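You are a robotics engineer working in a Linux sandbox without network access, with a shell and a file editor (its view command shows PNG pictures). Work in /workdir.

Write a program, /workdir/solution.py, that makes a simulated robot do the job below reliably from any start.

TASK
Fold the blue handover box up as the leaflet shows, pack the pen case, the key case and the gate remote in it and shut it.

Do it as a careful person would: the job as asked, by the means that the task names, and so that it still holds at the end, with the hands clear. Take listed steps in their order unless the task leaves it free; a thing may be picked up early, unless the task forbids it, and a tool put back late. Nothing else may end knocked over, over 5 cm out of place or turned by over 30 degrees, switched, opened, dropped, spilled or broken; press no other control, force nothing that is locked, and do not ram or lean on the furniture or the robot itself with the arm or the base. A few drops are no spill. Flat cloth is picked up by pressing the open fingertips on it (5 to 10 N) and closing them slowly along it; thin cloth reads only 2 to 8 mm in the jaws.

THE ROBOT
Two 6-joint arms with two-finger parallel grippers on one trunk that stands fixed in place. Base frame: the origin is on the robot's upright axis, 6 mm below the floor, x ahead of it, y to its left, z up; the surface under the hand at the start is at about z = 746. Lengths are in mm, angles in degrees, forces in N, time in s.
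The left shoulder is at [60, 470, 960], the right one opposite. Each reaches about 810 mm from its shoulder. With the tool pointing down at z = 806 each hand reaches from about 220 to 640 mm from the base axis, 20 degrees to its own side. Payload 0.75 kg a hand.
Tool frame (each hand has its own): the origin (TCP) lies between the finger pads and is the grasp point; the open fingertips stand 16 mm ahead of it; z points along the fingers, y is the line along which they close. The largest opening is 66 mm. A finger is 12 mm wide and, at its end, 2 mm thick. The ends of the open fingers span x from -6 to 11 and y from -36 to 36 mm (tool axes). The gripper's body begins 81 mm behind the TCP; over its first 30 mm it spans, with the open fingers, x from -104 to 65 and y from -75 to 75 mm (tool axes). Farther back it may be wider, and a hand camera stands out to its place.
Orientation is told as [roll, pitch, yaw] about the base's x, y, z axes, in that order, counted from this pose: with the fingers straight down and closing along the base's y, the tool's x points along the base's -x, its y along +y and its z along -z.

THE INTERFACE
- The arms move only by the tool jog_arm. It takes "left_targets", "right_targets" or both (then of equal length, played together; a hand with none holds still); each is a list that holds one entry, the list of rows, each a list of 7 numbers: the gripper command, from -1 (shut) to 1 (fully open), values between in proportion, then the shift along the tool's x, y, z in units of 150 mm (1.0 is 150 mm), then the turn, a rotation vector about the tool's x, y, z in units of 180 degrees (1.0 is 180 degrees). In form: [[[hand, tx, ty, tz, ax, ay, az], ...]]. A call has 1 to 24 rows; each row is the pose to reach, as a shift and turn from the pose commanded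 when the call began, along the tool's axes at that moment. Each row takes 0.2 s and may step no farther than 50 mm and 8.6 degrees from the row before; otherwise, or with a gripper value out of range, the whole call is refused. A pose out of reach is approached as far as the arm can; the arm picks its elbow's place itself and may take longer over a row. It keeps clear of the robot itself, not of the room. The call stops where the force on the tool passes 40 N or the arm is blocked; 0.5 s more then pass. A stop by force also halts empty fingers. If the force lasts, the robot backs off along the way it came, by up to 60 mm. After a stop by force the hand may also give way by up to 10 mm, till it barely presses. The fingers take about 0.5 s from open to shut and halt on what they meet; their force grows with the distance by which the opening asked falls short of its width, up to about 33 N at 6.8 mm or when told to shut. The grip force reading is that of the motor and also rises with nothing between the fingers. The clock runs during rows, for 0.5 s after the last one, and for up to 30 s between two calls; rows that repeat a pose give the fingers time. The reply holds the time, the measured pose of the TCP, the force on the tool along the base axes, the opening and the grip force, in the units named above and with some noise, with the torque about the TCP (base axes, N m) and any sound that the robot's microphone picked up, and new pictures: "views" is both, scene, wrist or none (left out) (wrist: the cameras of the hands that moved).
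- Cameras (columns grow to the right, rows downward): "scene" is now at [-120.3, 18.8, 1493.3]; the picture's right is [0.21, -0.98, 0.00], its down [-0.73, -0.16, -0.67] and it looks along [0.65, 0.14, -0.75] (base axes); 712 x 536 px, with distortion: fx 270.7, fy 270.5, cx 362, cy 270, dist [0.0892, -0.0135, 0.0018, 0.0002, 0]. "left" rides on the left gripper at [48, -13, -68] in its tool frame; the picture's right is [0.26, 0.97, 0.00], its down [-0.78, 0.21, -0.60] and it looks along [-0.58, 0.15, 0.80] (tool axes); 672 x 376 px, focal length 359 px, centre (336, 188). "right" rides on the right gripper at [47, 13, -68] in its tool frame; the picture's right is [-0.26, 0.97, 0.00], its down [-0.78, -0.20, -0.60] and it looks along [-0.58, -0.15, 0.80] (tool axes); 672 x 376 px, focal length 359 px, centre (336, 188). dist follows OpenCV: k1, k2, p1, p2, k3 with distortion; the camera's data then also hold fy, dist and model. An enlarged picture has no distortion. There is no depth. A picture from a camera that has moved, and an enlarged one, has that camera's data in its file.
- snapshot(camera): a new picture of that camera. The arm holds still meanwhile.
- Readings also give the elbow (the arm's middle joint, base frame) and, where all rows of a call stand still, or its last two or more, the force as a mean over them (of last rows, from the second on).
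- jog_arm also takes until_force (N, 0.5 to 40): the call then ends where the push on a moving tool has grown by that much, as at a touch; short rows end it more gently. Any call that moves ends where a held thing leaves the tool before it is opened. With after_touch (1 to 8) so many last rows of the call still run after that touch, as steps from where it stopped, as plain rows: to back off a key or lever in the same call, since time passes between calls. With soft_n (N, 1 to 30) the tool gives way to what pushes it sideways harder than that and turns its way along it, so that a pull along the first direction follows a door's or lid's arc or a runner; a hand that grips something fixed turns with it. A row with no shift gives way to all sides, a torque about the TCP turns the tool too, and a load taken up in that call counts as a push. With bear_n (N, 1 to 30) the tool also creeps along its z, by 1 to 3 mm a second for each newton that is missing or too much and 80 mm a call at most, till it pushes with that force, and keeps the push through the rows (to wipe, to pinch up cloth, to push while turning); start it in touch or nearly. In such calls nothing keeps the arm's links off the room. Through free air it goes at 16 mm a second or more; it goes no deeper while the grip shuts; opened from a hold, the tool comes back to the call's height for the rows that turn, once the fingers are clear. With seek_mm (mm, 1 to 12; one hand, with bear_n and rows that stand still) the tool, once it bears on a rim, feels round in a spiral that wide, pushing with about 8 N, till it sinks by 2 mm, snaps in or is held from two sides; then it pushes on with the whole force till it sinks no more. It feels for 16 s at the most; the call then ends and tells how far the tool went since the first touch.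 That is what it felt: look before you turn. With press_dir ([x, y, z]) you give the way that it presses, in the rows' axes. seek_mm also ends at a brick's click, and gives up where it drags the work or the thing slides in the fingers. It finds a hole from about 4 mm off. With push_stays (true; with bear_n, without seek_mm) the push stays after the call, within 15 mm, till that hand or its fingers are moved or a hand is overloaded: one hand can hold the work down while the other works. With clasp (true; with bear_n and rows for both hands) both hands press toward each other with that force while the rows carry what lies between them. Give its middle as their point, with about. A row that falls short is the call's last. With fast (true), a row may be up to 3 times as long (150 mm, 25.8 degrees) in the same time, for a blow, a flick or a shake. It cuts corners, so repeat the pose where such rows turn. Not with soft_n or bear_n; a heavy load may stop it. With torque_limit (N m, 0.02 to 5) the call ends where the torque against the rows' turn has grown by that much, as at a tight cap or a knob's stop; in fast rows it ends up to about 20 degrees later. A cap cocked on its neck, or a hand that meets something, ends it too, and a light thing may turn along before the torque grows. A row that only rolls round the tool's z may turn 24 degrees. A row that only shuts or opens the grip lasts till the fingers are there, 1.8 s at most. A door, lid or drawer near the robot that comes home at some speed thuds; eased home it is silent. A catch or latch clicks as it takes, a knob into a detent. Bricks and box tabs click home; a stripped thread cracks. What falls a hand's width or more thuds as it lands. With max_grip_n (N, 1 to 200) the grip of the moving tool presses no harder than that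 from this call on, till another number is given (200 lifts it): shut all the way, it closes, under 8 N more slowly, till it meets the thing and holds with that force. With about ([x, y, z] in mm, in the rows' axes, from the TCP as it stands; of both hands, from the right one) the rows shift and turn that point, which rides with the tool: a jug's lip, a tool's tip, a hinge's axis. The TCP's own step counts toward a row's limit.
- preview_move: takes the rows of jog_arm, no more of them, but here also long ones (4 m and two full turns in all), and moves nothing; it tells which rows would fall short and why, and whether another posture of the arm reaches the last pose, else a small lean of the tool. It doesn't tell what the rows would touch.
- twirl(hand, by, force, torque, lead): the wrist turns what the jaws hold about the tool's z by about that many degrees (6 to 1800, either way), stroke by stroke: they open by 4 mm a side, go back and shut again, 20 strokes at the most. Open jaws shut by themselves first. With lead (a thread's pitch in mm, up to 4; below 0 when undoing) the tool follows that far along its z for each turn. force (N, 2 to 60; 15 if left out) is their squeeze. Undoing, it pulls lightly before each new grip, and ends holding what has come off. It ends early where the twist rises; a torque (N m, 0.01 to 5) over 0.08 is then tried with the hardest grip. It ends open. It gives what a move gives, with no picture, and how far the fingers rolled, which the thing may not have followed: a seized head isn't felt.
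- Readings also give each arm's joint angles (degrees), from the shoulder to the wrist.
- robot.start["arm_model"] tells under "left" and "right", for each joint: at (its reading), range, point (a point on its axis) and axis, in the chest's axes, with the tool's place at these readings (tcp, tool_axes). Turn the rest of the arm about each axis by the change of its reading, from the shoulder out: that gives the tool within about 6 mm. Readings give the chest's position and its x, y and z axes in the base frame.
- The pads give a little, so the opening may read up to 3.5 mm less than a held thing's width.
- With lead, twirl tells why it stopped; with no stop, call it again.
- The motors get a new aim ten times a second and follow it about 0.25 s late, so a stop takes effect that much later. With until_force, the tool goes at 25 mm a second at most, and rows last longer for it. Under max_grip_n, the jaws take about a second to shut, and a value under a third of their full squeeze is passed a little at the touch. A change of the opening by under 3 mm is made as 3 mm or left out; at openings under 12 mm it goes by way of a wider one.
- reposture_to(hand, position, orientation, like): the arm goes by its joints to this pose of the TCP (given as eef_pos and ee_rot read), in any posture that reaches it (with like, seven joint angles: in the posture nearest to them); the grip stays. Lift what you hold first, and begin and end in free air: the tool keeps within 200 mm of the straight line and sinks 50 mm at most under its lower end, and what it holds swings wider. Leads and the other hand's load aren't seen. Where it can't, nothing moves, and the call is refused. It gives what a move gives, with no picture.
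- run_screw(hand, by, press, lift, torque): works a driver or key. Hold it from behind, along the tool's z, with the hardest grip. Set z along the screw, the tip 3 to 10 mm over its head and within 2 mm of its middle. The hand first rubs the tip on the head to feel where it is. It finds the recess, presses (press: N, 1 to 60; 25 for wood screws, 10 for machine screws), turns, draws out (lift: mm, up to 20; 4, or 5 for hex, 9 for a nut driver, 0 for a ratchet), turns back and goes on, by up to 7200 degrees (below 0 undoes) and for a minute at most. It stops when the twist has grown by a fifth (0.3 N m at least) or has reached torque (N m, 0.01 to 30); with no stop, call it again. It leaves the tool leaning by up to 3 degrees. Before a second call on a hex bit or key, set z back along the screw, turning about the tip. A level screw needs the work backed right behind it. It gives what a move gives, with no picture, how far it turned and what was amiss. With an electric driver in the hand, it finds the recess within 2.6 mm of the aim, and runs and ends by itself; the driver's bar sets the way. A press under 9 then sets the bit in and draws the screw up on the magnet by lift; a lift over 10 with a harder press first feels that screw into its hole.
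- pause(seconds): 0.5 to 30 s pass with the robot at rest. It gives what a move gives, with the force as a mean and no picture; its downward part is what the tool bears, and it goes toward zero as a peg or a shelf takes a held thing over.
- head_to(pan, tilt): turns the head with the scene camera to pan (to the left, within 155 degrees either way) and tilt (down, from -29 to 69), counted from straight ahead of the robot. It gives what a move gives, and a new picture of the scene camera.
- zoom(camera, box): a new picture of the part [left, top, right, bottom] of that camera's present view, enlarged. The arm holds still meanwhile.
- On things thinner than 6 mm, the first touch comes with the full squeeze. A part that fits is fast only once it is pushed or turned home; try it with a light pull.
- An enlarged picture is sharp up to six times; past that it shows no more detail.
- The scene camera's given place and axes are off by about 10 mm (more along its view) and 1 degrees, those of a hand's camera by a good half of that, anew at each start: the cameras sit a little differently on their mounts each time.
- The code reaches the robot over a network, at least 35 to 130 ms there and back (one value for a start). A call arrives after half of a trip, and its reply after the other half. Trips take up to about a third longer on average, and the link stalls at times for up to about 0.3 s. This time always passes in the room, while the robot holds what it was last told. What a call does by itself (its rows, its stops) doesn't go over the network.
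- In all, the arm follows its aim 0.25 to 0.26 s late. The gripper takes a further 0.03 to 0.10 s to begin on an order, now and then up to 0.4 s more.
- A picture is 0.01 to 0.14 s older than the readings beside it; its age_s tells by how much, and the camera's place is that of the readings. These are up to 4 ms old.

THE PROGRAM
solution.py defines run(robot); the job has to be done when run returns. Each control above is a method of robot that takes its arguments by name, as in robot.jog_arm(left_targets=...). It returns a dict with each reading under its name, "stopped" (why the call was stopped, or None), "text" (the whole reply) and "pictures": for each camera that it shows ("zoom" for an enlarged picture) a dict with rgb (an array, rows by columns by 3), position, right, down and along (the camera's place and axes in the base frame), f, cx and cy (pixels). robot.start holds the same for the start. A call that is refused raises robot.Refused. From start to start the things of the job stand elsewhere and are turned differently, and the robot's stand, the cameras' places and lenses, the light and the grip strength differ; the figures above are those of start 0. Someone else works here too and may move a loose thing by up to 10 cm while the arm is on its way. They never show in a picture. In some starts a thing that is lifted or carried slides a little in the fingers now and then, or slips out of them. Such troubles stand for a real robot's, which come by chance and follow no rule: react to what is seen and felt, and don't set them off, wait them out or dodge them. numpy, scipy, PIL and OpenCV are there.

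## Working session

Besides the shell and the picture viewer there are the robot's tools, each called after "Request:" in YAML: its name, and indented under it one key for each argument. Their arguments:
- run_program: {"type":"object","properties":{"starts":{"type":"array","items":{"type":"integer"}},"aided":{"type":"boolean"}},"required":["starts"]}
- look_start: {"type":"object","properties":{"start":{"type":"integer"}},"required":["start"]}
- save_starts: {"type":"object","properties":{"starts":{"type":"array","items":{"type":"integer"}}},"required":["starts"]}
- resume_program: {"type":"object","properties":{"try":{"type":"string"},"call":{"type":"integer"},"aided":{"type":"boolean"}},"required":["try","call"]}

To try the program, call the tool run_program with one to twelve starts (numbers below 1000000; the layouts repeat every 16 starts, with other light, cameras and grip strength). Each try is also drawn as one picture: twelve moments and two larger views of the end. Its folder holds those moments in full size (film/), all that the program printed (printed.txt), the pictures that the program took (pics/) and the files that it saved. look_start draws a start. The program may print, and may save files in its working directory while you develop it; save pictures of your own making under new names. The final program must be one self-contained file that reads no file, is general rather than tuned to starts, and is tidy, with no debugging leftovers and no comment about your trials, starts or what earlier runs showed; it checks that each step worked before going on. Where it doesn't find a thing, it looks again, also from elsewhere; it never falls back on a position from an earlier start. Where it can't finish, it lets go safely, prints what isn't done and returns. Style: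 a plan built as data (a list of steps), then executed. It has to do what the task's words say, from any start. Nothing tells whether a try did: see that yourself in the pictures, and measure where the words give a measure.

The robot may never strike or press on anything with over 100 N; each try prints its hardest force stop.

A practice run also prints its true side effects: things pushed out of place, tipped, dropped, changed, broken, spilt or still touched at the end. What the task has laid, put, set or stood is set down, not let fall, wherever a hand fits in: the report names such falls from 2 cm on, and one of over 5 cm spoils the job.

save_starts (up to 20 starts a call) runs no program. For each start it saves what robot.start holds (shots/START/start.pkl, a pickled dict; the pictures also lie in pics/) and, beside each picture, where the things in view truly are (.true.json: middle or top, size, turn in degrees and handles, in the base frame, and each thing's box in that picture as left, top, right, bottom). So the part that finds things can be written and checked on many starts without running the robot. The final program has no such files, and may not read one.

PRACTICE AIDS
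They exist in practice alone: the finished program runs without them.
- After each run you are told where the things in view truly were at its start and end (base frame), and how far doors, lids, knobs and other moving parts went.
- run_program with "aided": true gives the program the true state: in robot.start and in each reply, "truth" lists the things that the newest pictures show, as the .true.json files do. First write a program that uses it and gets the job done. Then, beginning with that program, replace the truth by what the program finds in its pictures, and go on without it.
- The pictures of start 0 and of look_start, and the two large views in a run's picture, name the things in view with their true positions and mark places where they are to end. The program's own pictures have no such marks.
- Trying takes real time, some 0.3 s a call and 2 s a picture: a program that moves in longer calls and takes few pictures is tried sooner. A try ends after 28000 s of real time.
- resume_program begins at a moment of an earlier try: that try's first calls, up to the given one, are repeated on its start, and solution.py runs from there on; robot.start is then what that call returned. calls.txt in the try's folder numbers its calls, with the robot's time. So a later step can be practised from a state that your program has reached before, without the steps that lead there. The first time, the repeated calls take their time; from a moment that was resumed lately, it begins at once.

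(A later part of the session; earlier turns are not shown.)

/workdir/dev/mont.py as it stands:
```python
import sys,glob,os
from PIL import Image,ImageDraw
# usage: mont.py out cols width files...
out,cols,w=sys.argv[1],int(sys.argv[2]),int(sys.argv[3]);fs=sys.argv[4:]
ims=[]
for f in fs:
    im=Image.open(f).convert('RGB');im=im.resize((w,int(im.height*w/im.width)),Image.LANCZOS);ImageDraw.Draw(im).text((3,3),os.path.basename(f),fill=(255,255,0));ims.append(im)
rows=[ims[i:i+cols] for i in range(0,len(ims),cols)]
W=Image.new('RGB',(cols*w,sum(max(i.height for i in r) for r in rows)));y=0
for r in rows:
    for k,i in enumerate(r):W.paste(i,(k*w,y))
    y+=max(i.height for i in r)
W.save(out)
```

```bash
cd /workdir && cat src/g_fold.py
```

```text
# ---------------------------------------------------------------- folding

PRESS = 29.0


def set_down(arm, stance, x, height, roll, opening):
    """Lower the inner fingertip onto the card and press it. Returns the stance at the height felt."""
    arm.follow(stance.path((x, height, roll, opening), (x, 8, roll, opening), spacing=6) + stance.path(
        *[(x, z, roll, opening) for z in (8, 4, 2, 0)], (x, 0, roll, opening, 18)))
    note(CELL[0], f'pressed {stance.roll(arm):.1f}', arm, stance.inner)  #DEV
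    if stance.tip(arm)[2] > 9:
        raise Trouble("a finger came down on raised card")
    return stance.moved(shift(Z * np.clip(stance.tip(arm)[2], -4, 4)))


def pinch_up(arm, stance, x, dip, wide, span, roll, turn, wait):
    """Press the floor with one finger, pinch the side's edge with the other and roll it up."""
    dip += np.clip(dip - stance.roll(arm), -1, 2)
    closing = stance.path((x, 0, dip, wide, PRESS), (x, 0, dip, span + x, PRESS))
    for goal in closing:
        goal.opening = span - 3.5
    arm.follow(stance.path((x, 0, dip, wide, 18), (x, 0, dip, wide, PRESS)) + closing, max_grip_n=15)
    note(CELL[0], f'pinched {stance.roll(arm):.1f}', arm, stance.inner)  #DEV
    rolling = stance.path((x, 0, dip, arm.opening, PRESS, 3.5), (x, 0, roll, arm.opening, PRESS - roll / 6, 3))
    for goal in rolling:
        goal.opening = arm.grip
    arm.follow(rolling, turn=turn)
    arm.hold(wait)
    note(CELL[0], f'held {stance.roll(arm):.1f}', arm, stance.inner)  #DEV
    arm.follow(stance.path((x, 0, roll, arm.opening, 20), (x, 0, roll, arm.opening, 8), (x, 0, roll - 9, wide, 2), (x, 3, 0, wide), (x, 8, 0, wide)))


def crease_over(arm, stance, x, wide):
    """Press the floor with one finger, shut the jaws on the raised side and bend it past upright."""
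    arm.follow(stance.path((x, 0, 0, wide, 15), (x, 0, 0, 0, 15)), max_grip_n=200)
    note(CELL[0], 'shut', arm, stance.inner)  #DEV
    if arm.opening < 5:
        arm.follow(stance.path((x, 0, 0, 0, 15), (x, 0, 48, 0, 10)), turn=2.5)
        arm.hold(9)
        note(CELL[0], f'over {stance.roll(arm):.1f}', arm, stance.inner)  #DEV
        arm.follow(stance.path((x, 0, 48, 0, 10), (x, 0, 0, x, 3)))
    arm.follow(stance.path((x, 0, 0, x, 3), (x, 0, -3, x + 18), (x + 4, 12, -3, x + 26)))
    arm.move(shift(Z * 55) @ arm.target, pace=12)


def raise_side(cell, s):
    """Work a side up in stages, since the card takes a set only by and by."""
    name, arm = ("side", s), cell.left
    for count in range(12):
        rest = max(0.0, cell.angle(name, -3, 99))
        if rest > 71:
            return
        span = SIDE_H * (cos(rest) - 0.09 * sin(rest))
        x, dip, wide = 5, -115 / span * (rest < 6), min(OPEN, span + (13 if rest < 32 else 19))
        stroke = Stroke(cell, arm, [cell.box.crease(name)], [(x, 8, dip, wide)] + [(x, 0, roll, 40) for roll in (16, 32, 48)], radii=(390, 490))
        place_for(cell, side_grip(cell), stroke)
        stance = set_down(arm, stroke.begin(), *stroke.keys[0])
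        if rest >= 32:
            crease_over(arm, stance, x, wide)
        else:
            pinch_up(arm, stance, x, dip, wide, span, *((47, 3, 6) if rest > 7 else (25, 1.5, 5) if count % 2 else (16, 1, 8)))
    raise Trouble("the side does not stay up")


def sweep_ear(cell, arm, name, most):
    """Stand one finger on the floor, and close and turn the jaws so that the other one brings the ear to it."""
    rest, card, others = cell.box.folds[name], cell.box.raised_points(), cell.box.raised_points(carried_by(name))
    hinge = vec(name[1] * SIDE_X, PANELS[name][1][1], CARD / 2)
    along, inward = -Y * np.sign(hinge[1]), -X * name[1]

    def stance(angle, end, radius, finger):
        closing, anchor = along * sin(angle) + inward * cos(angle), hinge + radius * (inward * sin(end) - along * cos(end))
        return Stance(cell.box.T @ pose(np.stack([closing, np.cross(Z, closing), Z], axis=1), anchor), inner=finger)

    def merit(plan):
        start, end, radius, finger = plan
        poses = [stance(angle, *plan[1:]).pose(0, 0, 4, OPEN) for angle in (start, end)]
        room = min(7, arm.clearance(card, poses[0], OPEN)) + min(0, arm.clearance(others, poses[1] @ shift(Y * finger * 31.5), 3)) / 8
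        room += min(15, *[cell.room(np.vstack(arm.hand_parts(T, OPEN))) for T in poses])
        margin = min(15, *map(arm.margin, poses)) - 99 * (np.abs(arm.solve(poses[0]) - arm.solve(poses[1])).max() > 180)
        from_hinge = radius * cos(end - rest) + OPEN * sin(start - rest)
        return (min(end, rest + 95) + 12 * room + 2 * margin - 3 * max(0, abs(from_hinge - 30) - 12)
                + 0.3 * radius - 0.01 * np.abs(arm.solve(poses[0]) - arm.aim).sum())

    start, *plan = max(itertools.product(rest + np.arange(0, 30, 7), range(most, 69, -10), (40, 45, 50), (1, -1)), key=merit)
    first = stance(start, *plan)
    print('  ear plan', round(start), plan, round(arm.clearance(card, first.pose(0, 0, 4, OPEN), OPEN), 1))  #DEV
    approach(cell, arm, first.pose(0, 62, 4, OPEN), OPEN)
    hinge[2] += (set_down(arm, first, 0, 62, 4, OPEN).frame - first.frame)[2, 3]
    sweep = [(stance(angle, *plan).pose(0, 0, 4, wide), wide) for angle, wide in np.linspace((start, OPEN), (plan[0], 3), 19)]
    arm.follow([Goal(T, wide, -Z * 18, first.inner) for T, wide in sweep], max_grip_n=200)
    arm.hold(8)
    note(cell, 'swept', arm, first.inner)  #DEV
    arm.follow([Goal(T, wide, -Z * 8, first.inner) for T, wide in sweep[::-1][:15]], turn=6)
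    arm.move(shift(Z * 65) @ arm.target, pace=12)


def turn_ear_in(cell, name, least, most):
    for _ in range(5):
        cell.look({("side", name[1]): (60, 99), name: (-9, 120)})
        if cell.box.folds[name] > least:
            return
        corner = cell.box.crease(("side", name[1]), 0.8 * PANELS[name][1][1])
        place_for(cell, side_grip(cell), Stroke(cell, cell.left, [corner], [(35, 0, 0, OPEN)], radii=(330, 520)))
        sweep_ear(cell, cell.left, name, most)
    raise Trouble("the ear does not stay in")


def beneath(angle, reach):
    """Key with the lower finger of the open, leaning hand under a panel that stands at this angle."""
    return -reach * cos(angle) + OPEN * cos(45), max(6, reach * sin(angle)) + OPEN * sin(45), -45, OPEN


def sweep_up(cell, arm, name, along, length, end, grip, lift):
    """One hand lifts the box, so that the other gets a finger under this panel and can swing it up."""
    reach = length - 22
    keys = [beneath(0, length + 13), beneath(0, reach + 4), beneath(1000 / reach, reach)]
    keys += [beneath(angle, reach) for angle in range(20, end + 1, 10)]
    stroke = Stroke(cell, arm, [cell.box.crease(name, along)], keys, (0, 10, -10, 20, -20))
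    hold = hold_for(cell, grip, stroke)
    stance = stroke.begin()
    hold.lift(*lift)
    arm.follow(stance.path(*keys[:3]))
    hold.press(-8 * Z)
    note(cell, 'under', arm, -stance.inner)  #DEV
    arm.follow(stance.path(*keys[2:], spacing=length / 38))
    arm.hold(8)
    note(cell, 'up', arm, -stance.inner)  #DEV
    arm.follow(stance.path(*keys[:4:-1], beneath(35, length + 22), spacing=length / 25))
    hold.press(0 * Z)


def raise_front(cell):
    for _ in range(4):
        if cell.angle("front", -3, 75) > 22:
            return
        sweep_up(cell, cell.right, "front", -55, 110, 70, side_grip(cell), (30, 0))
    raise Trouble("the front wall does not stay up")


def tucking(angle, roll, press):
    """Key with one finger outside the front wall and the other on the inner wall, which is bent down by this angle."""
    x, z = vec(4, 53) + 40 * vec(cos(angle), -sin(angle)) + CARD / 2 * vec(sin(angle), cos(angle))
    return x, z, roll, (x + 2.5) / cos(roll), press


# The jaws bend the two creases of the wall's top, each in turn, against the floor.
BENDING = [(-62, 50, -45, 35), (-52, 33, -45, 18), (-55, 26, -38, 0), (-58, 8, -20, 0), (-48, 26, -30, 20),
           (-42, 22, -35, 14), (-44, 18, -35, 0), (-47, 6, -18, 0), (-47, 1, -5, 0), (-47, 1, 3, 0)]
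UNBENDING = [BENDING[-1], (-45, 3, -15, 8), (-42, 20, -20, 22), (-50, 80, -25, 36), (-95, 85, -35, 10)]
# One finger pushes the front wall upright, while the other takes the inner wall over and down.
ROLLING = [(-90, 46, -35, 10), (-66, 46, -35, 20, 0, 2), (-50, 56, -35, 40, 1, 3), (-32, 62, -38, 55, 2.5, 3.5),
           (-6, 63, -42, 62, 3.5, 4), (13, 63, -42, 62, 4, 4), (13, 63, -42, 45, 2, 4.5), (37, 68, -42, 55, 3, 4),
           (42, 52, -28, 51, 16, 1), tucking(20, -20, 17), tucking(35, -15, 13), tucking(55, -8, 9),
           tucking(75, -3, 5), tucking(88, 0, 4)]
FRONT_CREASES = {"front": (0, 99), "top": (0, 99), "inner": (0, 120)}


def seat_tabs(arm, stance):
    """Squeeze the doubled wall and work it down till its tabs click into the slots, then press its top level."""
    clicks = arm.clicks
    for _ in range(4):
        clamp(arm)
        arm.hold(3)
        T, tip = arm.tool, arm.tip()
        for press in (8, 14, 20):
            arm.follow([Goal(about(tip, T[:3, 1], rock) @ T, 0, -Z * press) for rock in (0, 8, -8, 8, -8, 0)])
            note(CELL[0], f'rocked {press}', arm)  #DEV
        arm.unload()
        arm.jaws(22, 3)
        if arm.clicks > clicks:
            break
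        arm.move(stance.pose(14.5, 18, 0, 22))
        arm.settle(2)
    arm.move(stance.pose(14.5, 64, 0, 22))
    arm.move(stance.pose(7, 62, 0, 0), 0)
    arm.settle(1)
    arm.follow(stance.path((7, 62, 0, 0), (7, 54, 0, 0), (7, 53.5, 0, 0, 24), spacing=2))
    arm.hold(4)
    note(CELL[0], 'top', arm)  #DEV
    arm.unload()
    arm.move(stance.pose(7, 70, 0, 0))


def roll_over(cell):
    """The left hand holds the floor down, while the right rolls the inner wall over the front ears."""
    arm, box, anchor = cell.right, cell.box, floor_press(cell, -30)
    entry = (*astride(box.folds["front"], 118, 45)[:2], -45, 45)
    bending = Stroke(cell, arm, [box.crease("front", along) for along in (-10, -45)], [entry] + BENDING, (-25, -15, -33, -40))
    rolling = Stroke(cell, arm, [box.crease("front", along) for along in (-20, -33)], ROLLING, (-25, -15, -35, -42), (1,), (1, 1.35, 0.65))
    place_for(cell, side_grip(cell), anchor, bending, rolling)
    Hold(anchor).press(-26 * Z - 5 * cell.box.T[:3, 1])
    cell.look()
    if box.folds["top"] + box.folds["inner"] < 40:
        stance = bending.begin()
        for keys, wait in ((bending.keys[:5], 1), (bending.keys[4:], 9)):
            arm.follow(stance.path(*keys, spacing=2.5), max_grip_n=200)
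            arm.hold(wait)
            note(cell, 'bent', arm, stance.inner)  #DEV
        arm.follow(stance.path(*UNBENDING, spacing=4))
        cell.box = cell.box.folded({"top": 48, "inner": 20})
        cell.look({"front": (0, 60), "top": (0, 90)})
    save(cell, 'bent')  #DEV
    stance = rolling.begin()
    for keys in (ROLLING[:6], ROLLING[5:9], ROLLING[8:]):
        arm.follow(stance.path(*keys, spacing=2.5), max_grip_n=200)
        note(cell, 'rolled', arm, stance.inner)  #DEV
    seat_tabs(arm, stance)
    cell.park(arm)
    cell.hold.release()


def lock_front(cell):
    square = dict.fromkeys([*FRONT_CREASES, *itertools.product(("side", "front ear"), (-1, 1))], 90)
    for _ in range(3):
        roll_over(cell)
        cell.box = cell.box.folded(square)
        if cell.angle("front", 30, 99) > 84:
            cell.box = cell.box.folded(square)
            return
    raise Trouble("the front wall does not lock")


def raise_back(cell):
    for _ in range(4):
        cell.look({"back": (-3, 75), "lid": (-6, 60)})
        if cell.box.folds["back"] > 30:
            return
        sweep_up(cell, cell.left, "back", 0, 242, 90, front_grip(cell), (20, 2))
    raise Trouble("the back wall does not stay up")


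def turning_stroke(cell, name, along, reach, end, pitches, back):
    rest = cell.box.folds[name]
    keys = [astride(rest, reach, 36)] + [astride(angle, reach, 0) for angle in np.linspace(rest, end, 10)]
    return Stroke(cell, cell.left, [cell.box.crease(name, along)], keys, pitches, back=back)


def turn_panel(stroke, reach, sprung):
    """Grip a panel, bend it about its crease, and let go of it at the angle to which it will spring back."""
    arm, stance = stroke.arm, stroke.begin()
    clamp(arm)
    arm.follow(stance.path(*stroke.keys[1:], spacing=5.1), turn=5.5)
    arm.hold(8)
    note(CELL[0], 'turned', arm)  #DEV
    arm.follow(stance.path(*[astride(angle, reach, 0) for angle in np.linspace(stroke.keys[-1][2] + 90, sprung, 13)], spacing=6), turn=6)
    arm.jaws(26, 3)
    arm.withdraw(-1.6 * stroke.back[2, 3])


def fold_wing(cell, s):
    """Bend a wing in by its end, then squeeze it toward the lid till it rests square to it."""
    name, arm, gap = ("wing", s), cell.left, 22
    for _ in range(6):
        cell.look({"back": (21, 66), name: (-6, 111)})
        if cell.box.folds[name] > 86:
            return
        if cell.box.folds[name] < 62:
            stroke = turning_stroke(cell, name, 240, 25, 135, (s * 70, s * 60, s * 78), 60)
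            hold_for(cell, front_grip(cell), stroke)
            turn_panel(stroke, 25, 75)
        else:
            keys = [(x, z, -90, opening) for x, z, opening in (
                (-33, 32, 38), (20, 33, 38), (41, gap - 3, gap), (41, 39, 44), (41, 53, 58), (25, 53, 58))]
            stroke = Stroke(cell, arm, [cell.box.crease(name, 240)], keys, (s * 75, s * 67), back=60)
            hold_for(cell, front_grip(cell), stroke)
            stance = stroke.begin()
            arm.follow(stance.path(*keys[:3], spacing=4))
            arm.hold(8)
            note(cell, 'squeezed', arm)  #DEV
            arm.follow(stance.path(*keys[2:], spacing=6))
            arm.withdraw(95)
            gap -= 3
    raise Trouble("the wing does not stay in")


FLAP_REST = 63.0


def fold_flap(cell):
    """Bend the flap so far that it goes into the box, yet springs against the front wall and holds the lid shut."""
    end = 108.0
    for count in range(5):
        cell.look({"back": (21, 66), "flap": (-6, 105)})
        rest = cell.box.folds["flap"]
        if rest > FLAP_REST - 7:
            return
        end += min(15, FLAP_REST - rest) * (count > 0 and rest > 30)
        stroke = turning_stroke(cell, "flap", 0, 18, end, (0, 12, -12, 24, -24), 40)
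        place_for(cell, front_grip(cell), stroke)
        cell.park(cell.right)
        turn_panel(stroke, 18, FLAP_REST)
    raise Trouble("the flap does not stay in")
```

```bash
cd /workdir && cat src/h_pack.py src/i_run.py dev/dbg.py dev/show.sh
```

```text
# ---------------------------------------------------------------- packing

class Item:
    """A thing to pack. Its frame lies under its middle, with x across it and y along it."""

    def __init__(self, name, width, length, height, corner, spot, coloured):
        self.name, self.width, self.coloured = name, width, coloured
        core = block(*np.outer(vec(width - 1, length - 1, height) / 2 - corner, (-1, 1)))
        self.solid = rounded(core, corner) + Z * height / 2
        self.spot = pose(spin(Z * 90), (*spot, CARD / 2))

    def fit(self, view, white, T, span, turns, cell):
        """Score and pose of the best match within span of a pose, turned from it by one of turns."""
        votes = 2.0 * binary_fill_holes(self.coloured(*view.colours(white))) - 1
        return outline_fit(view, votes, [self.solid], T[:3, 3], span, cell, heading(T[:, 0]) + np.array(turns), 12)


PEN_CASE = Item("pen case", 36, 135, 20, 2, (0, 29), lambda hue, sat, light: (hue > -25) & (hue < 10) & (sat > 0.15))
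KEY_CASE = Item("key case", 38, 74, 20, 6, (-41, -24), lambda hue, sat, light: (hue > 10) & (hue < 22) & (sat > 0.35))
REMOTE = Item("gate remote", 36, 66, 18, 5, (43, -24), lambda hue, sat, light: (sat < 0.25) & (light < 0.62))


def resting(cell, T):
    """This pose set down on what is under it: the box's floor, the tray or the table."""
    in_box = (np.abs(apply(inverse(cell.box.T), T[:3, 3])[:2]) < (SIDE_X, WALL_Y)).all()
    on_tray = outside(cell.obstacles["tray"], T[:3, 3]) < 0
    return shift(Z * (cell.table + (CARD if in_box else TRAY_FLOOR * on_tray) - T[2, 3])) @ T


def sight_item(cell, item, view, camera, T, span):
    """Pose of an item that a picture shows within span of this pose, or None."""
    T = item.fit(view, cell.white[camera], resting(cell, T), span, range(-90, 90, 5), 2.5)[1]
    score, T = item.fit(view, cell.white[camera], resting(cell, T), 10, range(-5, 6), 1.0)
    sighted(cell, item, view, camera, score, T)  #DEV
    return resting(cell, T) if score > 0.55 else None


def sight_from_head(cell, item, T, span):
    view = cell.close_up(T[:3, 3] + block(*[(-span - 60, span + 60)] * 2, (0, 25)))
    return sight_item(cell, item, view, "scene", T, span)


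def sight_from_hand(cell, arm, item, T, span):
    view = cell.hand_view(arm)
    view.hide([finger[:12] for finger in arm.hand_parts(arm.tool, arm.opening)[:2]])
    return sight_item(cell, item, view, arm.side, T, span)


def sightings(cell, item):
    """Looks for an item, one after the other: in the box, on the tray, all round them, then with a hand's camera."""
    yield sight_from_head(cell, item, cell.box.T, 75)
    yield sight_from_head(cell, item, cell.tray, 100)
    between = blend(cell.tray, cell.box.T, 0.3)
    yield sight_from_head(cell, item, between, 300)
    for centre in (cell.tray, cell.box.T):
        for T in survey_poses(cell, cell.right, centre[:3, 3])[:2]:
            cell.go(cell.right, T, OPEN, 90)
            yield sight_from_hand(cell, cell.right, item, centre, 200)


def find_item(cell, item):
    cell.park(*cell.arms)
    cell.look()
    for T in sightings(cell, item):
        if T is not None:
            return T
    raise Trouble(f"the {item.name} was not found")


def handling(cell, arm, item, frame, roll, pitch, inner):
    """Stroke down to an item that lies in this frame, and up again."""
    wide = item.width + 12
    tilted = frame @ pose(spin(Y * roll), (0, 0, 6 + abs(roll) / 7))
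    stroke = Stroke(cell, arm, [tilted], [(wide / 2, z, 0, wide) for z in (64, 0, 64)], (pitch,), (inner,))
    card, T = cell.box.raised_points(), cell.box.T @ stroke.poses[0, 2]
    room = min(np.vstack(arm.hand_parts(T, wide)[2:])[:, 2].min() - cell.table - 25, arm.clearance(card, T))
    stroke.bias += 3 * max(0, -arm.clearance(card, T, item.width)) + shortfall(room) + abs(roll) / 12 + abs(pitch) / 80
    return stroke


class Transfer:
    """The ways in which either hand can take an item, by its long sides, from a pose to its spot in the box."""

    def __init__(self, cell, item, T):
        self.cell, self.item, self.T, self.ways = cell, item, T, []
        for arm, *lean in itertools.product(cell.arms, (0, 11, -11, 20, -20), (0, 14, -14, 27, -27, 40, -40), (1, -1)):
            strain = handling(cell, arm, item, inverse(cell.box.T) @ T, *lean).strains(cell.box.T[None]).min()
            for spot in (item.spot, item.spot @ pose(spin(Z * 180))) if strain < 12 else ():
                putting = handling(cell, arm, item, spot, *lean)
                putting.bias += strain
                if putting.bias < 15:
                    self.ways.append((putting, spot))
        if not self.ways:
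            raise Trouble(f"the {item.name} lies out of reach")

    def strains(self, places):
        return np.hstack([putting.strains(places) for putting, _ in self.ways])

    def check_held(self, arm):
        if abs(arm.opening - self.item.width) > 8:
            raise Trouble(f"the {self.item.name} is not in the hand")

    def pick(self, arm, grip):
        cell, item = self.cell, self.item
        cell.go(arm, arm.raised(self.T @ grip @ shift((35, 0, -70)), cell.table + 70), OPEN)
        T = sight_from_hand(cell, arm, item, self.T, 15)
        if T is None:
            raise Trouble(f"the {item.name} was moved")
        arm.move(shift(Z * 28) @ T @ grip, item.width + 16)
        arm.settle()
        arm.move(T @ grip, pace=5)
        arm.settle(2, 2)
        arm.jaws(0, 6, max_grip_n=22)
        note(cell, 'picked', arm)  #DEV
        arm.move(shift(Z * 15) @ T @ grip)
        self.check_held(arm)

    def put(self, arm, down):
        self.cell.go(arm, shift(Z * 60) @ down, 0, 66)
        arm.settle()
        self.check_held(arm)
        arm.follow([Goal(shift(Z * 8) @ down, 0), Goal(shift(Z * 3) @ down, 0), Goal(down, 0), Goal(down, 0, -3 * Z)])
        note(self.cell, 'put', arm)  #DEV
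        arm.follow([Goal(down, 0)] + [Goal(down, self.item.width + 10)] * 3)
        arm.move(shift(Z * 60) @ down)

    def make(self):
        putting, spot = self.ways[self.strains(self.cell.box.T[None]).argmin()]
        print('  transfer', putting.stances[0].pitch, putting.stances[0].inner, self.strains(self.cell.box.T[None]).min().round(1), putting.arm.side, round(np.degrees(np.arcsin(putting.stances[0].frame[2, 0]))))  #DEV
        self.pick(putting.arm, inverse(spot) @ putting.poses[0, 2])
        self.put(putting.arm, self.cell.box.T @ putting.poses[0, 2])


def pack(cell, *items):
    for item in items:
        for _ in range(6):
            T = find_item(cell, item)
            miss = inverse(cell.box.T @ item.spot) @ T
            if np.abs(miss[:2, 3]).max() < 9 and abs(wrap(heading(miss[:, 0]), 180)) < 9:
                break
            transfer = Transfer(cell, item, T)
            if not place_for(cell, front_grip(cell), transfer, bearable=3):
                transfer.make()
        else:
            raise Trouble(f"the {item.name} does not lie in its place")


# ---------------------------------------------------------------- shutting

def behind_lid(back, lid, reach, roll=-45, opening=0, press=0):
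    """Key with a fingertip on the outside of the lid, this far from its hinge, for these angles of back wall and lid."""
    x, z = WALL_H * vec(-cos(back), sin(back)) + astride(back + lid, reach, -CARD)[:2]
    return x, z, roll, opening, press


# The right hand first keeps the box from sliding, then makes way and tucks the flap in.
STEADYING = [(4, 66, -45, 0), (4, 58, -45, 0), (4, 53, -45, 0), (4, 53, -45, 0, 14)]
MAKING_WAY = [(4, 54, -45, 0), (0, 59, -45, 0), (-30, 62, -45, 0), (-35, 86, -45, 0)]
TUCKING = [(x, z, -45, 0, 0, push) for x, z, push in ((-35, 86, 0), (-10, 86, 2), (5, 83, 5), (18, 80, 7),
                                                      (16, 72, 7), (16, 64, 7), (16, 58, 7), (5, 60, 0), (-30, 70, 0))]
# The left hand spans the hinge with open jaws, so that the box stays put under the tucking.
SPANNING = [behind_lid(90, *key) for key in ((54, 100, -30), (60, 80, -22), (66, 52, -15), (66, 52, -15, OPEN), (66, 52, -28, OPEN))]
LOWERING = [behind_lid(90, lid, 52, roll, OPEN, press) for lid, roll, press in (
    (66, -28, 0), (70, -25, 0), (74, -22, 0), (78, -18, 0), (90, -8, 0), (90, -8, 20))]


def swing_lid_shut(cell):
    back, lid = cell.box.folds["back"] - 14, cell.box.folds["lid"]
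    raising = [behind_lid(back, lid, 190)] + [behind_lid(min(90, angle - lid), max(lid, angle - 90), 124)
                                              for angle in np.linspace(back + lid, 130, 12)]
    raising += [behind_lid(90, 50, 115, -35), SPANNING[0]]
    at_lid = Stroke(cell, cell.left, [cell.box.crease("back")], raising + LOWERING, (0, 10, -10))
    at_flap = Stroke(cell, cell.right, [cell.box.crease("front")], STEADYING + TUCKING, (0, -10, 10, -20))
    place_for(cell, front_grip(cell), at_lid, at_flap)
    left, right, front = cell.left, cell.right, at_flap.begin()
    right.follow(front.path(*STEADYING))
    rear = at_lid.begin()
    left.follow(rear.path(*raising, spacing=6))
    note(cell, 'raised', left, rear.inner)  #DEV
    right.unload()
    right.follow(front.path(*MAKING_WAY, spacing=6))
    right.settle()
    left.follow(rear.path(*SPANNING, spacing=5))
    left.settle()
    note(cell, 'spanned', left, rear.inner, 'sh')  #DEV
    right.follow(front.path(*TUCKING[:4]))
    note(cell, 'pushed', right, 0, 's')  #DEV
    for step in range(3):
        right.follow(front.path(*TUCKING[3 + step:5 + step]))
        left.follow(rear.path(*LOWERING[step:step + 2]))
    right.follow(front.path(*TUCKING[6:]))
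    note(cell, 'tucked', left, rear.inner)  #DEV
    left.follow(rear.path(*LOWERING[3:]))
    left.hold(10)
    note(cell, 'pressed', left, rear.inner)  #DEV
    left.unload()
    left.follow(rear.path(behind_lid(90, 90, 52, -8, OPEN), (50, 62, -4, OPEN), (46, 80, -4, OPEN), spacing=2))
    cell.park(right, left)


def shut_lid(cell):
    for _ in range(4):
        cell.look({"back": (21, 99), "lid": (-6, 105)})
        if cell.box.folds["back"] + cell.box.folds["lid"] > 174:
            return
        swing_lid_shut(cell)
        cell.box = cell.box.folded({"back": 88, "lid": 92})
    raise Trouble("the lid does not stay shut")


# ---------------------------------------------------------------- the plan

PLAN = [
    ("find the flat blank", find_the_blank),
    ("find the tray and the leaflet's stand", map_the_table),
    ("calibrate the left hand", calibrate, "left"),
    ("calibrate the right hand", calibrate, "right"),
    ("raise the box's left side", raise_side, -1),
    ("raise the box's right side", raise_side, 1),
    ("turn in the left back ear", turn_ear_in, ("back ear", -1), 84, 152),
    ("turn in the left front ear", turn_ear_in, ("front ear", -1), 75, 140),
    ("turn in the right front ear", turn_ear_in, ("front ear", 1), 75, 140),
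    ("turn in the right back ear", turn_ear_in, ("back ear", 1), 84, 152),
    ("raise the front wall", raise_front),
    ("roll the inner wall over into its slots", lock_front),
    ("square the left back ear", turn_ear_in, ("back ear", -1), 83, 146),
    ("square the right back ear", turn_ear_in, ("back ear", 1), 83, 146),
    ("raise the back wall", raise_back),
    ("fold in the lid's left wing", fold_wing, -1),
    ("fold in the lid's right wing", fold_wing, 1),
    ("fold in the lid's flap", fold_flap),
    ("pack the pen case", pack, PEN_CASE),
    ("pack the key case", pack, KEY_CASE),
    ("pack the gate remote", pack, REMOTE),
    ("see that all three lie in the box", pack, PEN_CASE, KEY_CASE, REMOTE),
    ("shut the lid", shut_lid),
]


def let_go(cell):
    """Free both hands from whatever they hold or touch, and take them away."""
    cell.hold = None
    for arm in sorted(cell.arms, key=lambda arm: -arm.tip()[2]):
        for _ in range(3):
            try:
                arm.recover()
                if arm.tip()[2] < cell.table + 220:
                    if arm.grip == 0 and arm.opening > 25:
                        arm.move(shift(Z * (cell.table + 12 - arm.tip()[2])) @ arm.target, pace=5)
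                    arm.jaws(min(OPEN, arm.opening + 12), 3)
                    arm.withdraw(60)
                cell.park(arm)
                break
            except (Trouble, cell.robot.Refused) as trouble:
                print(f"While letting go: {trouble}")


def carry_out(cell, what, step, *arguments):
    """Do one step of the plan, beginning it afresh after trouble. Returns whether it is done."""
    for _ in range(4):
        try:
            step(cell, *arguments)
            return True
        except (Trouble, cell.robot.Refused) as trouble:
            print(f"While trying to {what}: {trouble}")
            troubled(cell)  #DEV
            let_go(cell)
    return False


def run(robot):
    cell = Cell(robot)
    for number, entry in enumerate(PLAN):
        if not carry_out(cell, *entry):
            print("Not done:", "; ".join(what for what, *_ in PLAN[number:]))
            return
    print("The box is folded, packed and shut.")
import sys,pickle,time,glob
np.set_printoptions(suppress=True,linewidth=220,precision=1)
TN={'left side':('side',-1),'right side':('side',1),'left front ear':('front ear',-1),'right front ear':('front ear',1),'left back ear':('back ear',-1),'right back ear':('back ear',1),'front wall':'front','wall top':'top','inner wall':'inner','back wall':'back','lid':'lid','lid flap':'flap','left lid wing':('wing',-1),'right lid wing':('wing',1)}
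SH={('side',-1):'L',('side',1):'R',('front ear',-1):'LF',('front ear',1):'RF',('back ear',-1):'LB',('back ear',1):'RB','front':'F','top':'T','inner':'I','back':'B','lid':'lid','flap':'flap',('wing',-1):'LW',('wing',1):'RW'}
VERBOSE=0
class Spy:
    """Development wrapper: logs extra reply text, keeps the newest truth."""
    def __init__(s,robot):
        s._r=robot;s.start=robot.start;s.Refused=robot.Refused;s.n=0;s.folds={};s.seen={};s.box=None;s.clock=0;s.things={};s._truth(robot.start)
        sys.stdout=open('log.txt','w',buffering=1)
    def _truth(s,r):
        if r.get('truth'):
            s.seen={TN[t['name'][18:]]:t['now'] for t in r['truth'] if t['name'][18:] in TN};s.folds.update(s.seen)
            s.things.update({t['name']:t for t in r['truth']});s.box=s.things.get('blue handover box')
    def __getattr__(s,k):
        def f(**kw):
            r=getattr(s._r,k)(**kw);s.n+=1;s._truth(r);s.clock=r.get('clock',s.clock)
            if k in('jog_arm','reposture_to','pause'):
                for l in r['text'].split('\n'):
                    if not l.startswith(('left_','right_','chest','head','clock','left joints','right joints','stops so far')):print('  TXT',s.n,l[:260])
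            return r
        return f
    def tr(s,all=False):
        if not s.box:return ''
        old=s.__dict__.setdefault('old',{});ks=[k for k in SH if k in s.folds and (all or abs(s.folds[k]-old.get(k,0))>.9)];old.update({k:s.folds[k] for k in ks})
        return f"box{[int(v) for v in s.box['centre']]},{s.box['yaw']:.0f},t{s.box['tilt']} "+' '.join(f"{SH[k]}{'=' if k in s.seen else '~'}{s.folds[k]:.1f}" for k in ks)
def note(cell,tag,arm=None,finger=0,pic=None):
    r=cell.robot;arm=arm or cell.left;B=inverse(cell.box.T)
    if pic and 'w' in pic: draw(cell,cell.hand_view(arm),tag)
    if pic and 's' in pic: draw(cell,cell.close_up(apply(cell.box.T,[(x,y,z) for x in(-130,130) for y in ((-140,140) if 'l' not in pic else (-100,300)) for z in (0,70 if 'h' not in pic else 200)])),tag)
    if pic and 'o' in pic:
        o=cell.left if arm is cell.right else cell.right;v=View(r.start['pictures'].get(o.side) or dict(rgb=np.zeros((2,2,3)),f=359,cx=336,cy=188),o.tool@o.mount);c=v.project(arm.tip(-finger));k=70
        draw(cell,View(r.zoom(camera=o.side,box=[int(v) for v in np.clip([c[0]-k,c[1]-k*.6,c[0]+k,c[1]+k*.6],0,[672,376]*2)])['pictures']['zoom'],v.T),tag)
    print(f'[{r.n} {r.clock:.0f}s] {tag}','tip',apply(B,arm.tip(finger)),'F',B[:3,:3]@arm.force,'w',arm.opening,arm.reply[arm.side+'_finger_force'],r.tr())
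CELL=[None]
import io
class _P(pickle.Pickler):
    def persistent_id(s,o):
        if isinstance(o,Spy):return 'robot'
        if isinstance(o,type) and globals().get(o.__name__) is o and o.__name__ in('Cell','Arm','Box','Hold','Stroke','Stance'):return o.__name__
def save(cell,tag):
    r=cell.robot
    with open(f'state_{tag}.pkl','wb') as f:_P(f).dump((cell,r.n,r.folds,r.things))
    print(f'SAVED {tag} at call {r.n}')
def load(robot,path):
    class U(pickle.Unpickler):
        def persistent_load(s,k):return robot if k=='robot' else globals()[k]
    cell,n,f,t=U(open('/workdir/runs/'+path,'rb')).load();robot.n=n;robot.folds={**f,**robot.folds};robot.things={**t,**robot.things};CELL[0]=cell
    if 'left_eef_pos' in robot.start:cell.left.hear(robot.start)
    return cell
def troubled(cell):
    r=cell.robot;r.troubles=r.__dict__.get('troubles',0)+1;note(cell,'trouble',None,0,'slh')
    if r.troubles>MAXT:raise Exception('too many troubles')
MAXT=6
def sighted(cell,item,view,camera,score,T):
    import os;os.makedirs('my',exist_ok=True);r=cell.robot;im=np.ascontiguousarray(view.picture['rgb'][...,::-1])
    cv2.polylines(im,[cv2.convexHull(view.project(apply(T,item.solid)).astype(np.int32))],True,(0,255,0),1)
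    name=f"my/{r.n:04d}_item";pickle.dump((view.picture,view.T,view.hidden>0,item.name,cell.white[camera],T),open(name+'.pkl','wb'));cv2.imwrite(name+'.png',im)
    t=r.things.get(item.name);L=inverse(cell.box.T)@T
    print(f'[{r.n}] sight',item.name,camera,round(score,2),*((T[:3,3],round(wrap(heading(T[:,1]),180)),'inbox',L[:2,3],'true',t and (np.add(t['centre'],cell.right.base).round(),t['yaw'])) if score>.35 else ()))
def play_plan(robot,cell=None,first=0,last=99):
    cell=CELL[0]=cell or Cell(robot)
    for i,e in enumerate(PLAN):
        if first<=i<=last:
            t=time.process_time();print(f'== {i}',e[0])
            ok=carry_out(cell,*e);print(f'   cpu {time.process_time()-t:.0f} clock {robot.clock:.0f}',robot.tr())
            if not ok:print('NOT DONE');return
            save(cell,str(i))
    print('ALL DONE',robot.tr(1))
def draw(cell,view,tag,box=None):
    import os;os.makedirs('my',exist_ok=True);r=cell.robot;box=box or cell.box
    name=f"my/{r.n:03d}_{tag.replace(' ','_')}";pickle.dump((view.picture,view.T,box.T,box.folds,r.folds,r.box,[(a.tool,a.opening,a.joints()) for a in(cell.left,cell.right)]),open(name+'.pkl','wb'))
    im=np.ascontiguousarray(view.picture['rgb'][...,::-1])
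    for T,o in zip(box.frames().values(),OUTLINES):
        for a,b in zip(o,np.roll(o,-1,0)):
            n=int(norm(b-a)/5)+2
            for p in view.project(apply(T,np.c_[np.linspace(a,b,n),np.full(n,1.5)])):
                if np.abs(p).max()<2000:cv2.circle(im,(int(p[0]*8),int(p[1]*8)),4,(0,255,255),-1,cv2.LINE_AA,3)
    cv2.imwrite(name+'.png',im)
def servo_log(a,options):
    with open('servo.pkl','ab') as f:
        q=a.joints();P,A,T=a.links(q);F=a.force;M=np.array(a.reply[a.side+'_torque'])
        pickle.dump(dict(n=a.robot.n,side=a.side,cmd=a.angles(a.command),q=q,aim=a.aim,way=a.way,load=a.load(q),tau=np.cross(A,T[:3,3]-P)@F/1000+A@M,F=F,M=M,opt=options,stopped=a.reply['stopped']),f)
def experiment(f):
    def run(robot):
        robot=Spy(robot)
        try: f(robot)
        except Exception:
            import traceback;print(traceback.format_exc()[-700:])
        robot.head_to(pan=120,tilt=0)
    return run
def true_box(things,folds):
    """Box from truth (pivots and centre), in the true base frame."""
    b=things['blue handover box'];P=[(None,vec(0,0,0),b['centre'])]
    for t in things.values():
        k=TN.get(t['name'][18:])
        if k in('front','back','top','inner','lid','flap') or k and k[0]=='side':P.append((PANELS[k][0],vec(*PANELS[k][1],0),t['pivot']))
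        if k:P.append((k,vec(*(OUTLINES[NAMES.index(k)].min(0)+OUTLINES[NAMES.index(k)].max(0))/2,0),t['centre']))
    mk=lambda x:Box(pose(spin(Z*x[3]),x[:3])).folded(folds)
    def f(x):
        F=mk(x).frames();return np.concatenate([apply(F[k or 'floor'],p)-q for k,p,q in P]+[[x[3]-b['yaw']]])
    return mk(least_squares(f,[*b['centre'],b['yaw']],loss='soft_l1',f_scale=.5).x)
def sync(cell,show=True):
    r=cell.robot;r.things={};r.snapshot(camera='scene');fixB(r);tb=true_box(r.things,r.folds)
    if not hasattr(cell,'W'):cell.W=cell.box.T@inverse(tb.T)
    T=cell.W@tb.T;T[2,3]=cell.box.T[2,3];cell.box=Box(T,tb.folds)
    if show:print(f'[{r.n}] sync',r.tr())
def fixB(r):
    t=r.things.get('blue handover box lid')
    if t and 'back' not in r.seen:
        c=spin(Z*-r.box['yaw'])@(np.array(t['centre'])-r.box['centre']);L=r.folds['lid']
        r.folds['back']=round(heading(vec(c[1]-79,c[2]))-heading(vec(51.5+74*cos(L),74*sin(L))),1)
def paint(v,box):
    im=np.ascontiguousarray(v.picture['rgb'][...,::-1])
    e=Edges(v,box);m=e.misses(4)
    for p,k in zip(e.pixels[::2],m[::2]):cv2.circle(im,(int(p[0]*8),int(p[1]*8)),6,(0,255,0) if abs(k)<1.8 else (0,0,255),-1,cv2.LINE_AA,3)
    return im
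def looked(cell,view,box,loose,seen):
    import os;os.makedirs('my',exist_ok=True);r=cell.robot;e=Edges(view,box);g=np.abs(e.misses(3))<1.8
    name=f"my/{r.n:04d}";pickle.dump((view.picture,view.T,view.hidden>0,cell.box.T,cell.box.folds,loose,dict(r.folds)),open(name+'.pkl','wb'));cv2.imwrite(name+'.png',paint(view,box))
    if loose is None and seen:return
    print(f'[{r.n} {r.clock:.0f}s] look','' if seen else 'FAILED',f'{g.sum()}/{len(g)}',box.T[:2,3].round(),round(heading(box.T[:,0])),' '.join(f"{SH[k]}={box.folds[k]:.1f}"+(f"({r.folds[k]:.1f})" if k in r.seen else '') for k in SH if k in (loose or ()) or k in r.seen and abs(r.folds[k]-box.folds[k])>5 or abs(box.folds[k]-cell.box.folds[k])>3))
#!/bin/bash
# dev/show.sh [cols width sedrange] : log + montage of last run's pictures -> pics/m.png
cd /workdir; D=${D:-$(ls -d runs/* | tail -1)}; echo $D; cut -c1-230 $D/log.txt | tail -${N:-60}
[ -n "$1" ] && [ -d $D/my ] && python3 dev/mont.py pics/m.png $1 $2 $(ls $D/my/*.png | tail -$3)
true
```

```bash
cd /workdir && cat src/d_vision.py
```

```text
# ---------------------------------------------------------------- seeing

def camera_pose(picture):
    return pose(squared(np.stack([picture["right"], picture["down"], picture["along"]], axis=1)), picture["position"])


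class View:
    """A picture with the pose of its camera."""

    def __init__(self, picture, T):
        self.picture, self.T = picture, T
        self.rgb = picture["rgb"].astype(np.float32)
        self.light = self.rgb.max(axis=2)
        tint = self.rgb[..., 2] - self.rgb[..., 0]
        card = tint > np.maximum(18, 0.3 * self.light)
        self.blue = np.clip(tint / np.median(np.append(tint[card], 60)), -1, 1.2).astype(np.float32)
        hue = tint / (self.rgb[..., 2] + self.rgb[..., 0] + 20)
        self.card = (hue / np.median(np.append(hue[card], 0.38))).astype(np.float32)
        self.hidden = np.zeros(hue.shape, np.float32)

    def hide(self, solids):
        """Leave out what these convex solids cover."""
        for corners in solids:
            hull = cv2.convexHull(np.clip(self.project(corners), -9999, 9999).astype(np.int32))
            cv2.fillConvexPoly(self.hidden, hull, 1)
        self.hidden = cv2.dilate(self.hidden, np.ones((int(self.picture["f"] / 70),) * 2))

    def project(self, points):
        p = self.picture
        local = apply(inverse(self.T), points)
        xy = local[..., :2] / np.maximum(local[..., 2:], 1.0)
        if "dist" in p:
            r2 = np.minimum((xy ** 2).sum(-1, keepdims=True), 3)
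            xy = xy * (1 + p["dist"][0] * r2 + p["dist"][1] * r2 ** 2)
        return xy * (p["f"], p.get("fy", p["f"])) + (p["cx"] - 0.5, p["cy"] - 0.5)

    def sample(self, image, pixels, outside=np.nan):
        pixels = np.clip(pixels, -99, 9999).astype(np.float32)
        return cv2.remap(image, pixels[..., 0], pixels[..., 1], cv2.INTER_LINEAR, borderValue=outside)

    def from_above(self, image, corner, shape, cell):
        """The image laid on the level plane through corner; rows run along y, columns along x."""
        rows, columns = np.indices(shape)
        return self.sample(image, self.project(corner + cell * (columns[..., None] * X + rows[..., None] * Y)), 0)

    def slopes(self, points, normals):
        """Pixels along the image normals for each millimetre that the points move."""
        here = self.project(points)
        return np.stack([((self.project(points + 0.1 * axis) - here) * normals).sum(1) * 10 for axis in (X, Y, Z)], axis=1)

    def colours(self, white):
        """Hue (degrees from red), saturation and brightness, with the light's colour taken out."""
        hue, saturation, brightness = cv2.split(cv2.cvtColor(cv2.GaussianBlur(self.rgb, (0, 0), 0.8) / white, cv2.COLOR_RGB2HSV))
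        return wrap(hue), saturation, brightness


def twist_columns(slopes, points, frame):
    """Change of each edge's place for a shift (mm) and turn (degrees) of the points in this frame."""
    turning = np.radians(np.cross(points - frame[:3, 3], slopes))
    return np.hstack([slopes @ frame[:3, :3], turning @ frame[:3, :3]])


def robust_step(J, misses, scale, drift, doubt):
    """Gauss-Newton step that discounts outliers and pulls back toward the first guess."""
    step, prior = np.zeros(J.shape[1]), 1 / np.square(doubt)
    for spread in (3, 2, 1.4, 1, 1):
        weights = 1 / (1 + ((misses - J @ step) / (scale * spread)) ** 2) ** 2 / (2 * scale) ** 2
        H = J.T @ (J * weights[:, None])
        step = np.linalg.solve(H + np.diag(prior), J.T @ (weights * misses) - prior * drift)
    return step, H


def finger_edges(view, reach):
    """Outline points of the open fingers, their image normals, and how far off the picture shows them."""
    points, normals = [], []
    for finger in (1, -1):
        corners = (FINGER[:8] + Y * OPEN / 2) * (1, finger, 1)
        pixels = view.project(corners)
        hull = cv2.convexHull(pixels.astype(np.float32), returnPoints=False)[:, 0]
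        for a, b in zip(hull, np.roll(hull, -1)):
            if min(a, b) < 4:
                run = pixels[b] - pixels[a]
                count = 1 + int(norm(run) / 4)
                points += [corners[a] + (corners[b] - corners[a]) * (k + 0.5) / count for k in range(count)]
                normals += [unit(vec(run[1], -run[0]))] * count
    points, normals = np.array(points), np.array(normals)
    offsets = np.arange(-reach - 3, reach + 3.1, 0.5)
    light = view.sample(view.light, view.project(points)[:, None] + normals[:, None] * offsets[:, None], 0)
    root = np.sqrt(np.minimum(light, 100))
    rise = np.where(root[:, :-10] < 7.5, root[:, 10:] - root[:, :-10], 0)
    window = rise.argmax(1)[:, None] + np.arange(10)
    weights = np.maximum(np.take_along_axis(np.diff(light), window, axis=1), 1e-3) ** 2
    misses = (weights * (offsets[window] + 0.25)).sum(1) / weights.sum(1)
    found = rise.max(1) > 2.5
    return points[found], normals[found], misses[found]


def fit_mount(views, mount):
    """True pose of a hand camera in the tool frame, from how the open fingers look."""
    drift = np.zeros(6)
    for reach in (70, 50, 30, 15, 8, 4, 3):
        rows, misses = [], []
        for view in views:
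            view.T = inverse(small_pose(drift)) @ mount
            points, normals, miss = finger_edges(view, reach)
            rows.append(twist_columns(view.slopes(points, normals), points, np.eye(4)))
            misses.append(miss)
        drift += robust_step(np.vstack(rows), np.concatenate(misses), reach / 4, drift, vec(6, 6, 6, 0.15, 0.15, 0.15))[0]
    return inverse(small_pose(drift)) @ mount


def outline_fit(view, votes, solids, centre, span, cell, yaws, ring):
    """Slide and turn the outline of convex solids over a picture's votes, laid on the level plane through centre.

    Returns how well the votes inside it and in a ring round it agree, from -1 to 1, and the pose."""
    def shadow(corners, yaw):
        rays = corners @ spin(Z * yaw).T - eye
        return (eye - rays * eye[2] / rays[:, 2:])[:, :2] / cell

    eye, count = view.T[:3, 3] - centre, int(span / cell)
    half = 2 + int(max(np.abs(shadow(np.vstack(solids), yaw)).max() for yaw in yaws) + ring / cell)
    votes = (votes * (1 - view.hidden)).astype(np.float32)
    chart = view.from_above(votes, centre - cell * (half + count) * (X + Y), (2 * (half + count) + 1,) * 2, cell)
    chart, fits = cv2.GaussianBlur(chart, (0, 0), 0.7), []
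    for yaw in yaws:
        shape = np.zeros((2 * half + 1,) * 2, np.float32)
        for solid in solids:
            cv2.fillConvexPoly(shape, cv2.convexHull(np.round((shadow(solid, yaw) + half) * 8).astype(np.int32)), 1, shift=3)
        pattern = 2 * shape - cv2.dilate(shape, cv2.getStructuringElement(cv2.MORPH_ELLIPSE, (1 + 2 * round(ring / cell),) * 2))
        _, score, _, place = cv2.minMaxLoc(cv2.matchTemplate(chart, pattern, cv2.TM_CCORR) / np.abs(pattern).sum())
        fits.append((score, pose(spin(Z * yaw), centre + cell * vec(place[0] - count, place[1] - count, 0))))
    return max(fits, key=lambda fit: fit[0])


def find_box(view, box, span):
    """Rough pose of a box folded like this one, within span of where this one is, or None."""
    votes = np.where(view.card > 0.5, 1.0, -1.0 * (view.light > 75))
    score, T = outline_fit(view, votes, box.solids(), box.T[:3, 3], span, 5.0, range(0, 360, 3), 15)
    return T if score > 0.5 else None


def rim_edges(view, reach):
    """Rim points of the flat blank, their image normals, and how far off the picture shows them."""
    points = EDGE_POINT[EDGE_CUT] + Z * CARD / 2
    pixels = view.project(points)
    run = unit(view.project(points + np.cross(Z, EDGE_OUT[EDGE_CUT])) - pixels)
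    normals = np.stack([-run[:, 1], run[:, 0]], axis=1)
    offsets = np.arange(-reach - 6, reach + 6.1, 0.5)
    probes = pixels[:, None] + normals[:, None] * offsets[:, None]
    blue, light = view.sample(view.blue, probes), view.sample(view.light, probes)
    before, after = blue[:, 12:-13] - 0.3, blue[:, 13:-12] - 0.3
    edge = ((before >= 0) & (after < 0) & (blue[:, 6:-19] > 0.55) & (np.minimum(blue[:, 19:-6], blue[:, 25:]) < 0)
            & (np.maximum(light[:, 19:-6], light[:, 25:]) > 70))
    places = np.where(edge, offsets[12:-13] + 0.5 * before / (before - after + 1e-9), np.inf)
    misses = places[np.arange(len(points)), np.abs(places).argmin(1)]
    found = np.isfinite(misses)
    return points[found], normals[found], misses[found]


def fit_camera(view):
    """Refine view.T, a camera's pose in the flat blank's frame. Returns the fit's weight matrix, or None."""
    for reach in (60, 50, 40, 30, 20, 12, 8, 5, 3, 3):
        points, normals, misses = rim_edges(view, reach)
        J = -twist_columns(view.slopes(points, normals), points, view.T)
        step, H = robust_step(J, misses, reach / 5, np.zeros(6), vec(12, 12, 12, 4, 4, 4))
        view.T = view.T @ small_pose(step)
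    if (np.abs(misses) < 0.7).sum() < max(90, 0.75 * len(misses)):
        return None
    return np.linalg.cholesky(np.linalg.inv(np.linalg.inv(H) + np.diag([0.1] * 3 + [0.004] * 3))).T


class Edges:
    """The edges of the box at which a picture should turn from blue to something else."""

    def __init__(self, view, box, panels=range(len(NAMES))):
        chosen = np.flatnonzero(np.isin(EDGE_PANEL, list(panels)))
        panel, eye = EDGE_PANEL[chosen], view.T[:3, 3]
        frames = np.array(list(box.frames().values()))[panel]
        middle = np.einsum("nij,nj->ni", frames[:, :3, :3], EDGE_POINT[chosen]) + frames[:, :3, 3]
        out, face = np.einsum("nij,nj->ni", frames[:, :3, :3], EDGE_OUT[chosen]), frames[:, :3, 2]
        face = face * np.sign(((eye - middle) * face).sum(1, keepdims=True))
        along = np.cross(face, out)
        across = np.cross(along, unit(eye - middle))
        length, across = np.linalg.norm(across, axis=1), unit(across)
        near, far = middle + face * CARD / 2, middle - face * CARD / 2
        hits, depths = box.cast(eye, np.vstack([near - 2.5 * across, near + 2 * across, far + 2.5 * across]) - eye)
        (inside, beside, beyond), behind = hits.reshape(3, -1), depths.reshape(3, -1) > 1
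        striped = EDGE_CUT[chosen] & ((face * across).sum(1) < -0.5) & behind[1]
        backed = (inside == panel) | (striped & (inside >= 0) & behind[0])
        points, along = np.vstack([near, far]), np.vstack([along, -along])
        pixels = view.project(points)
        keep = np.append(backed & ((beside < 0) | striped), striped & (beyond >= 0) & behind[2])
        keep &= view.sample(view.hidden, pixels[None], 1)[0] < 0.1
        self.view, self.points, self.pixels = view, points[keep], pixels[keep]
        self.panel, self.length = np.tile(panel, 2)[keep], np.tile(length, 2)[keep]
        run = (view.project(points + along) - pixels)[keep]
        self.normals = unit(np.stack([-run[:, 1], run[:, 0]], axis=1))

    def crossings(self, reach):
        """For each pixel step along the normals, the offset at which the blue ends there, or infinity."""
        offsets = np.arange(-reach - 2, reach + 1.1)
        if not len(self.points):
            return np.zeros((0, 2 * reach + 1))
        card = self.view.sample(self.view.card, self.pixels[:, None] + self.normals[:, None] * offsets[:, None]) - 0.4
        before, after = card[:, 2:-1], card[:, 3:]
        return np.where((before >= 0) & (after < 0) & (card[:, :-3] > 0.1), offsets[2:-1] + before / (before - after + 1e-9), np.inf)

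    def misses(self, reach):
        places = self.crossings(reach)
        return places[np.arange(len(places)), np.abs(places).argmin(1)]

    def score(self, slack):
        """Length of edge that is where it should be, less a part of the length that is not."""
        return float(self.length @ (np.exp(-(self.misses(int(2 * slack)) / slack) ** 2) - 0.3))

    def agree(self, least):
        """Whether most of the edges, and this many samples of them, are where they should be."""
        return (np.abs(self.misses(3)) < 1.8).sum() >= max(least, 0.5 * len(self.points))


def slid(view, box, panels):
    """The box shifted and turned on the table to where these panels fit best."""
    edges, reach = Edges(view, box, panels), 70
    near = cv2.distanceTransform(np.isinf(edges.crossings(reach)).astype(np.uint8).reshape(1, -1), cv2.DIST_L1, 3)
    if near is None:
        return box
    votes = np.pad(np.exp(-(near.reshape(len(edges.points), -1) / 3) ** 2), ((0, 0), (1, 1)))
    J = twist_columns(view.slopes(edges.points, edges.normals), edges.points, box.T)[:, [0, 1, 5]]
    moves = np.mgrid[-27:28:3, -27:28:3, -10:11].reshape(3, -1).T
    places = np.clip(np.round(J @ moves.T) + reach + 1, 0, 2 * reach + 2).astype(int)
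    x, y, yaw = moves[(edges.length @ np.take_along_axis(votes, places, axis=1)).argmax()]
    return Box(box.T @ pose(spin(Z * yaw), (x, y, 0)), box.folds)


def refined(view, box, panels, doubts, reaches):
    """Fit the box's place and its creases to the edges of these panels; doubts tell how far each crease may give."""
    drift = np.zeros(2 + len(NAMES))
    for reach in reaches:
        edges, frames = Edges(view, box, panels), box.frames()
        misses, slopes = edges.misses(reach), view.slopes(edges.points, edges.normals)
        columns = list(twist_columns(slopes, edges.points, box.T)[:, [0, 1, 5]].T)
        for name in NAMES[1:]:
            turning = twist_columns(slopes, edges.points, frames[name] @ shift(vec(*PANELS[name][1], 0)))[:, 3:]
            columns.append(turning @ PANELS[name][2] * np.isin(edges.panel, carried_by(name)))
        found = np.isfinite(misses)
        step = robust_step(np.transpose(columns)[found], misses[found], max(0.7, reach / 5), drift, np.append((10, 10, 4), doubts))[0]
        drift += step
        box = Box(box.T @ pose(spin(Z * step[2]), (*step[:2], 0)), {name: box.folds[name] + turn for name, turn in zip(NAMES[1:], step[3:])})
    return box


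def track(view, box, loose):
    """The box as the picture shows it.

    loose gives a range of angles for each crease that was worked on; untouched and locked creases stay as they are."""
    def settled(open_names):
        return set(range(len(NAMES))).difference(*map(carried_by, open_names))

    waiting = [name for name in NAMES if name in loose]
    firm = {name: angle for name, angle in box.folds.items() if angle in (0, 90) and name not in loose}
    doubts = [1e-9 if name in firm else 6.0 if name in loose else 1.5 for name in NAMES[1:]]
    box = refined(view, slid(view, box, settled(waiting)), settled(waiting), doubts, (8, 5, 3))
    while waiting:
        name = waiting.pop(0)
        panels = settled(waiting).intersection(carried_by(name))
        choices = [box.folded({name: angle}) for angle in np.arange(loose[name][0], loose[name][1] + 1, 3.0)]
        box = max(choices, key=lambda choice: Edges(view, choice, panels).score(4))
        box = refined(view, box, settled(waiting), doubts, (8, 4))
    return refined(view, box, settled(()), doubts, (4, 3)).folded(firm)
```

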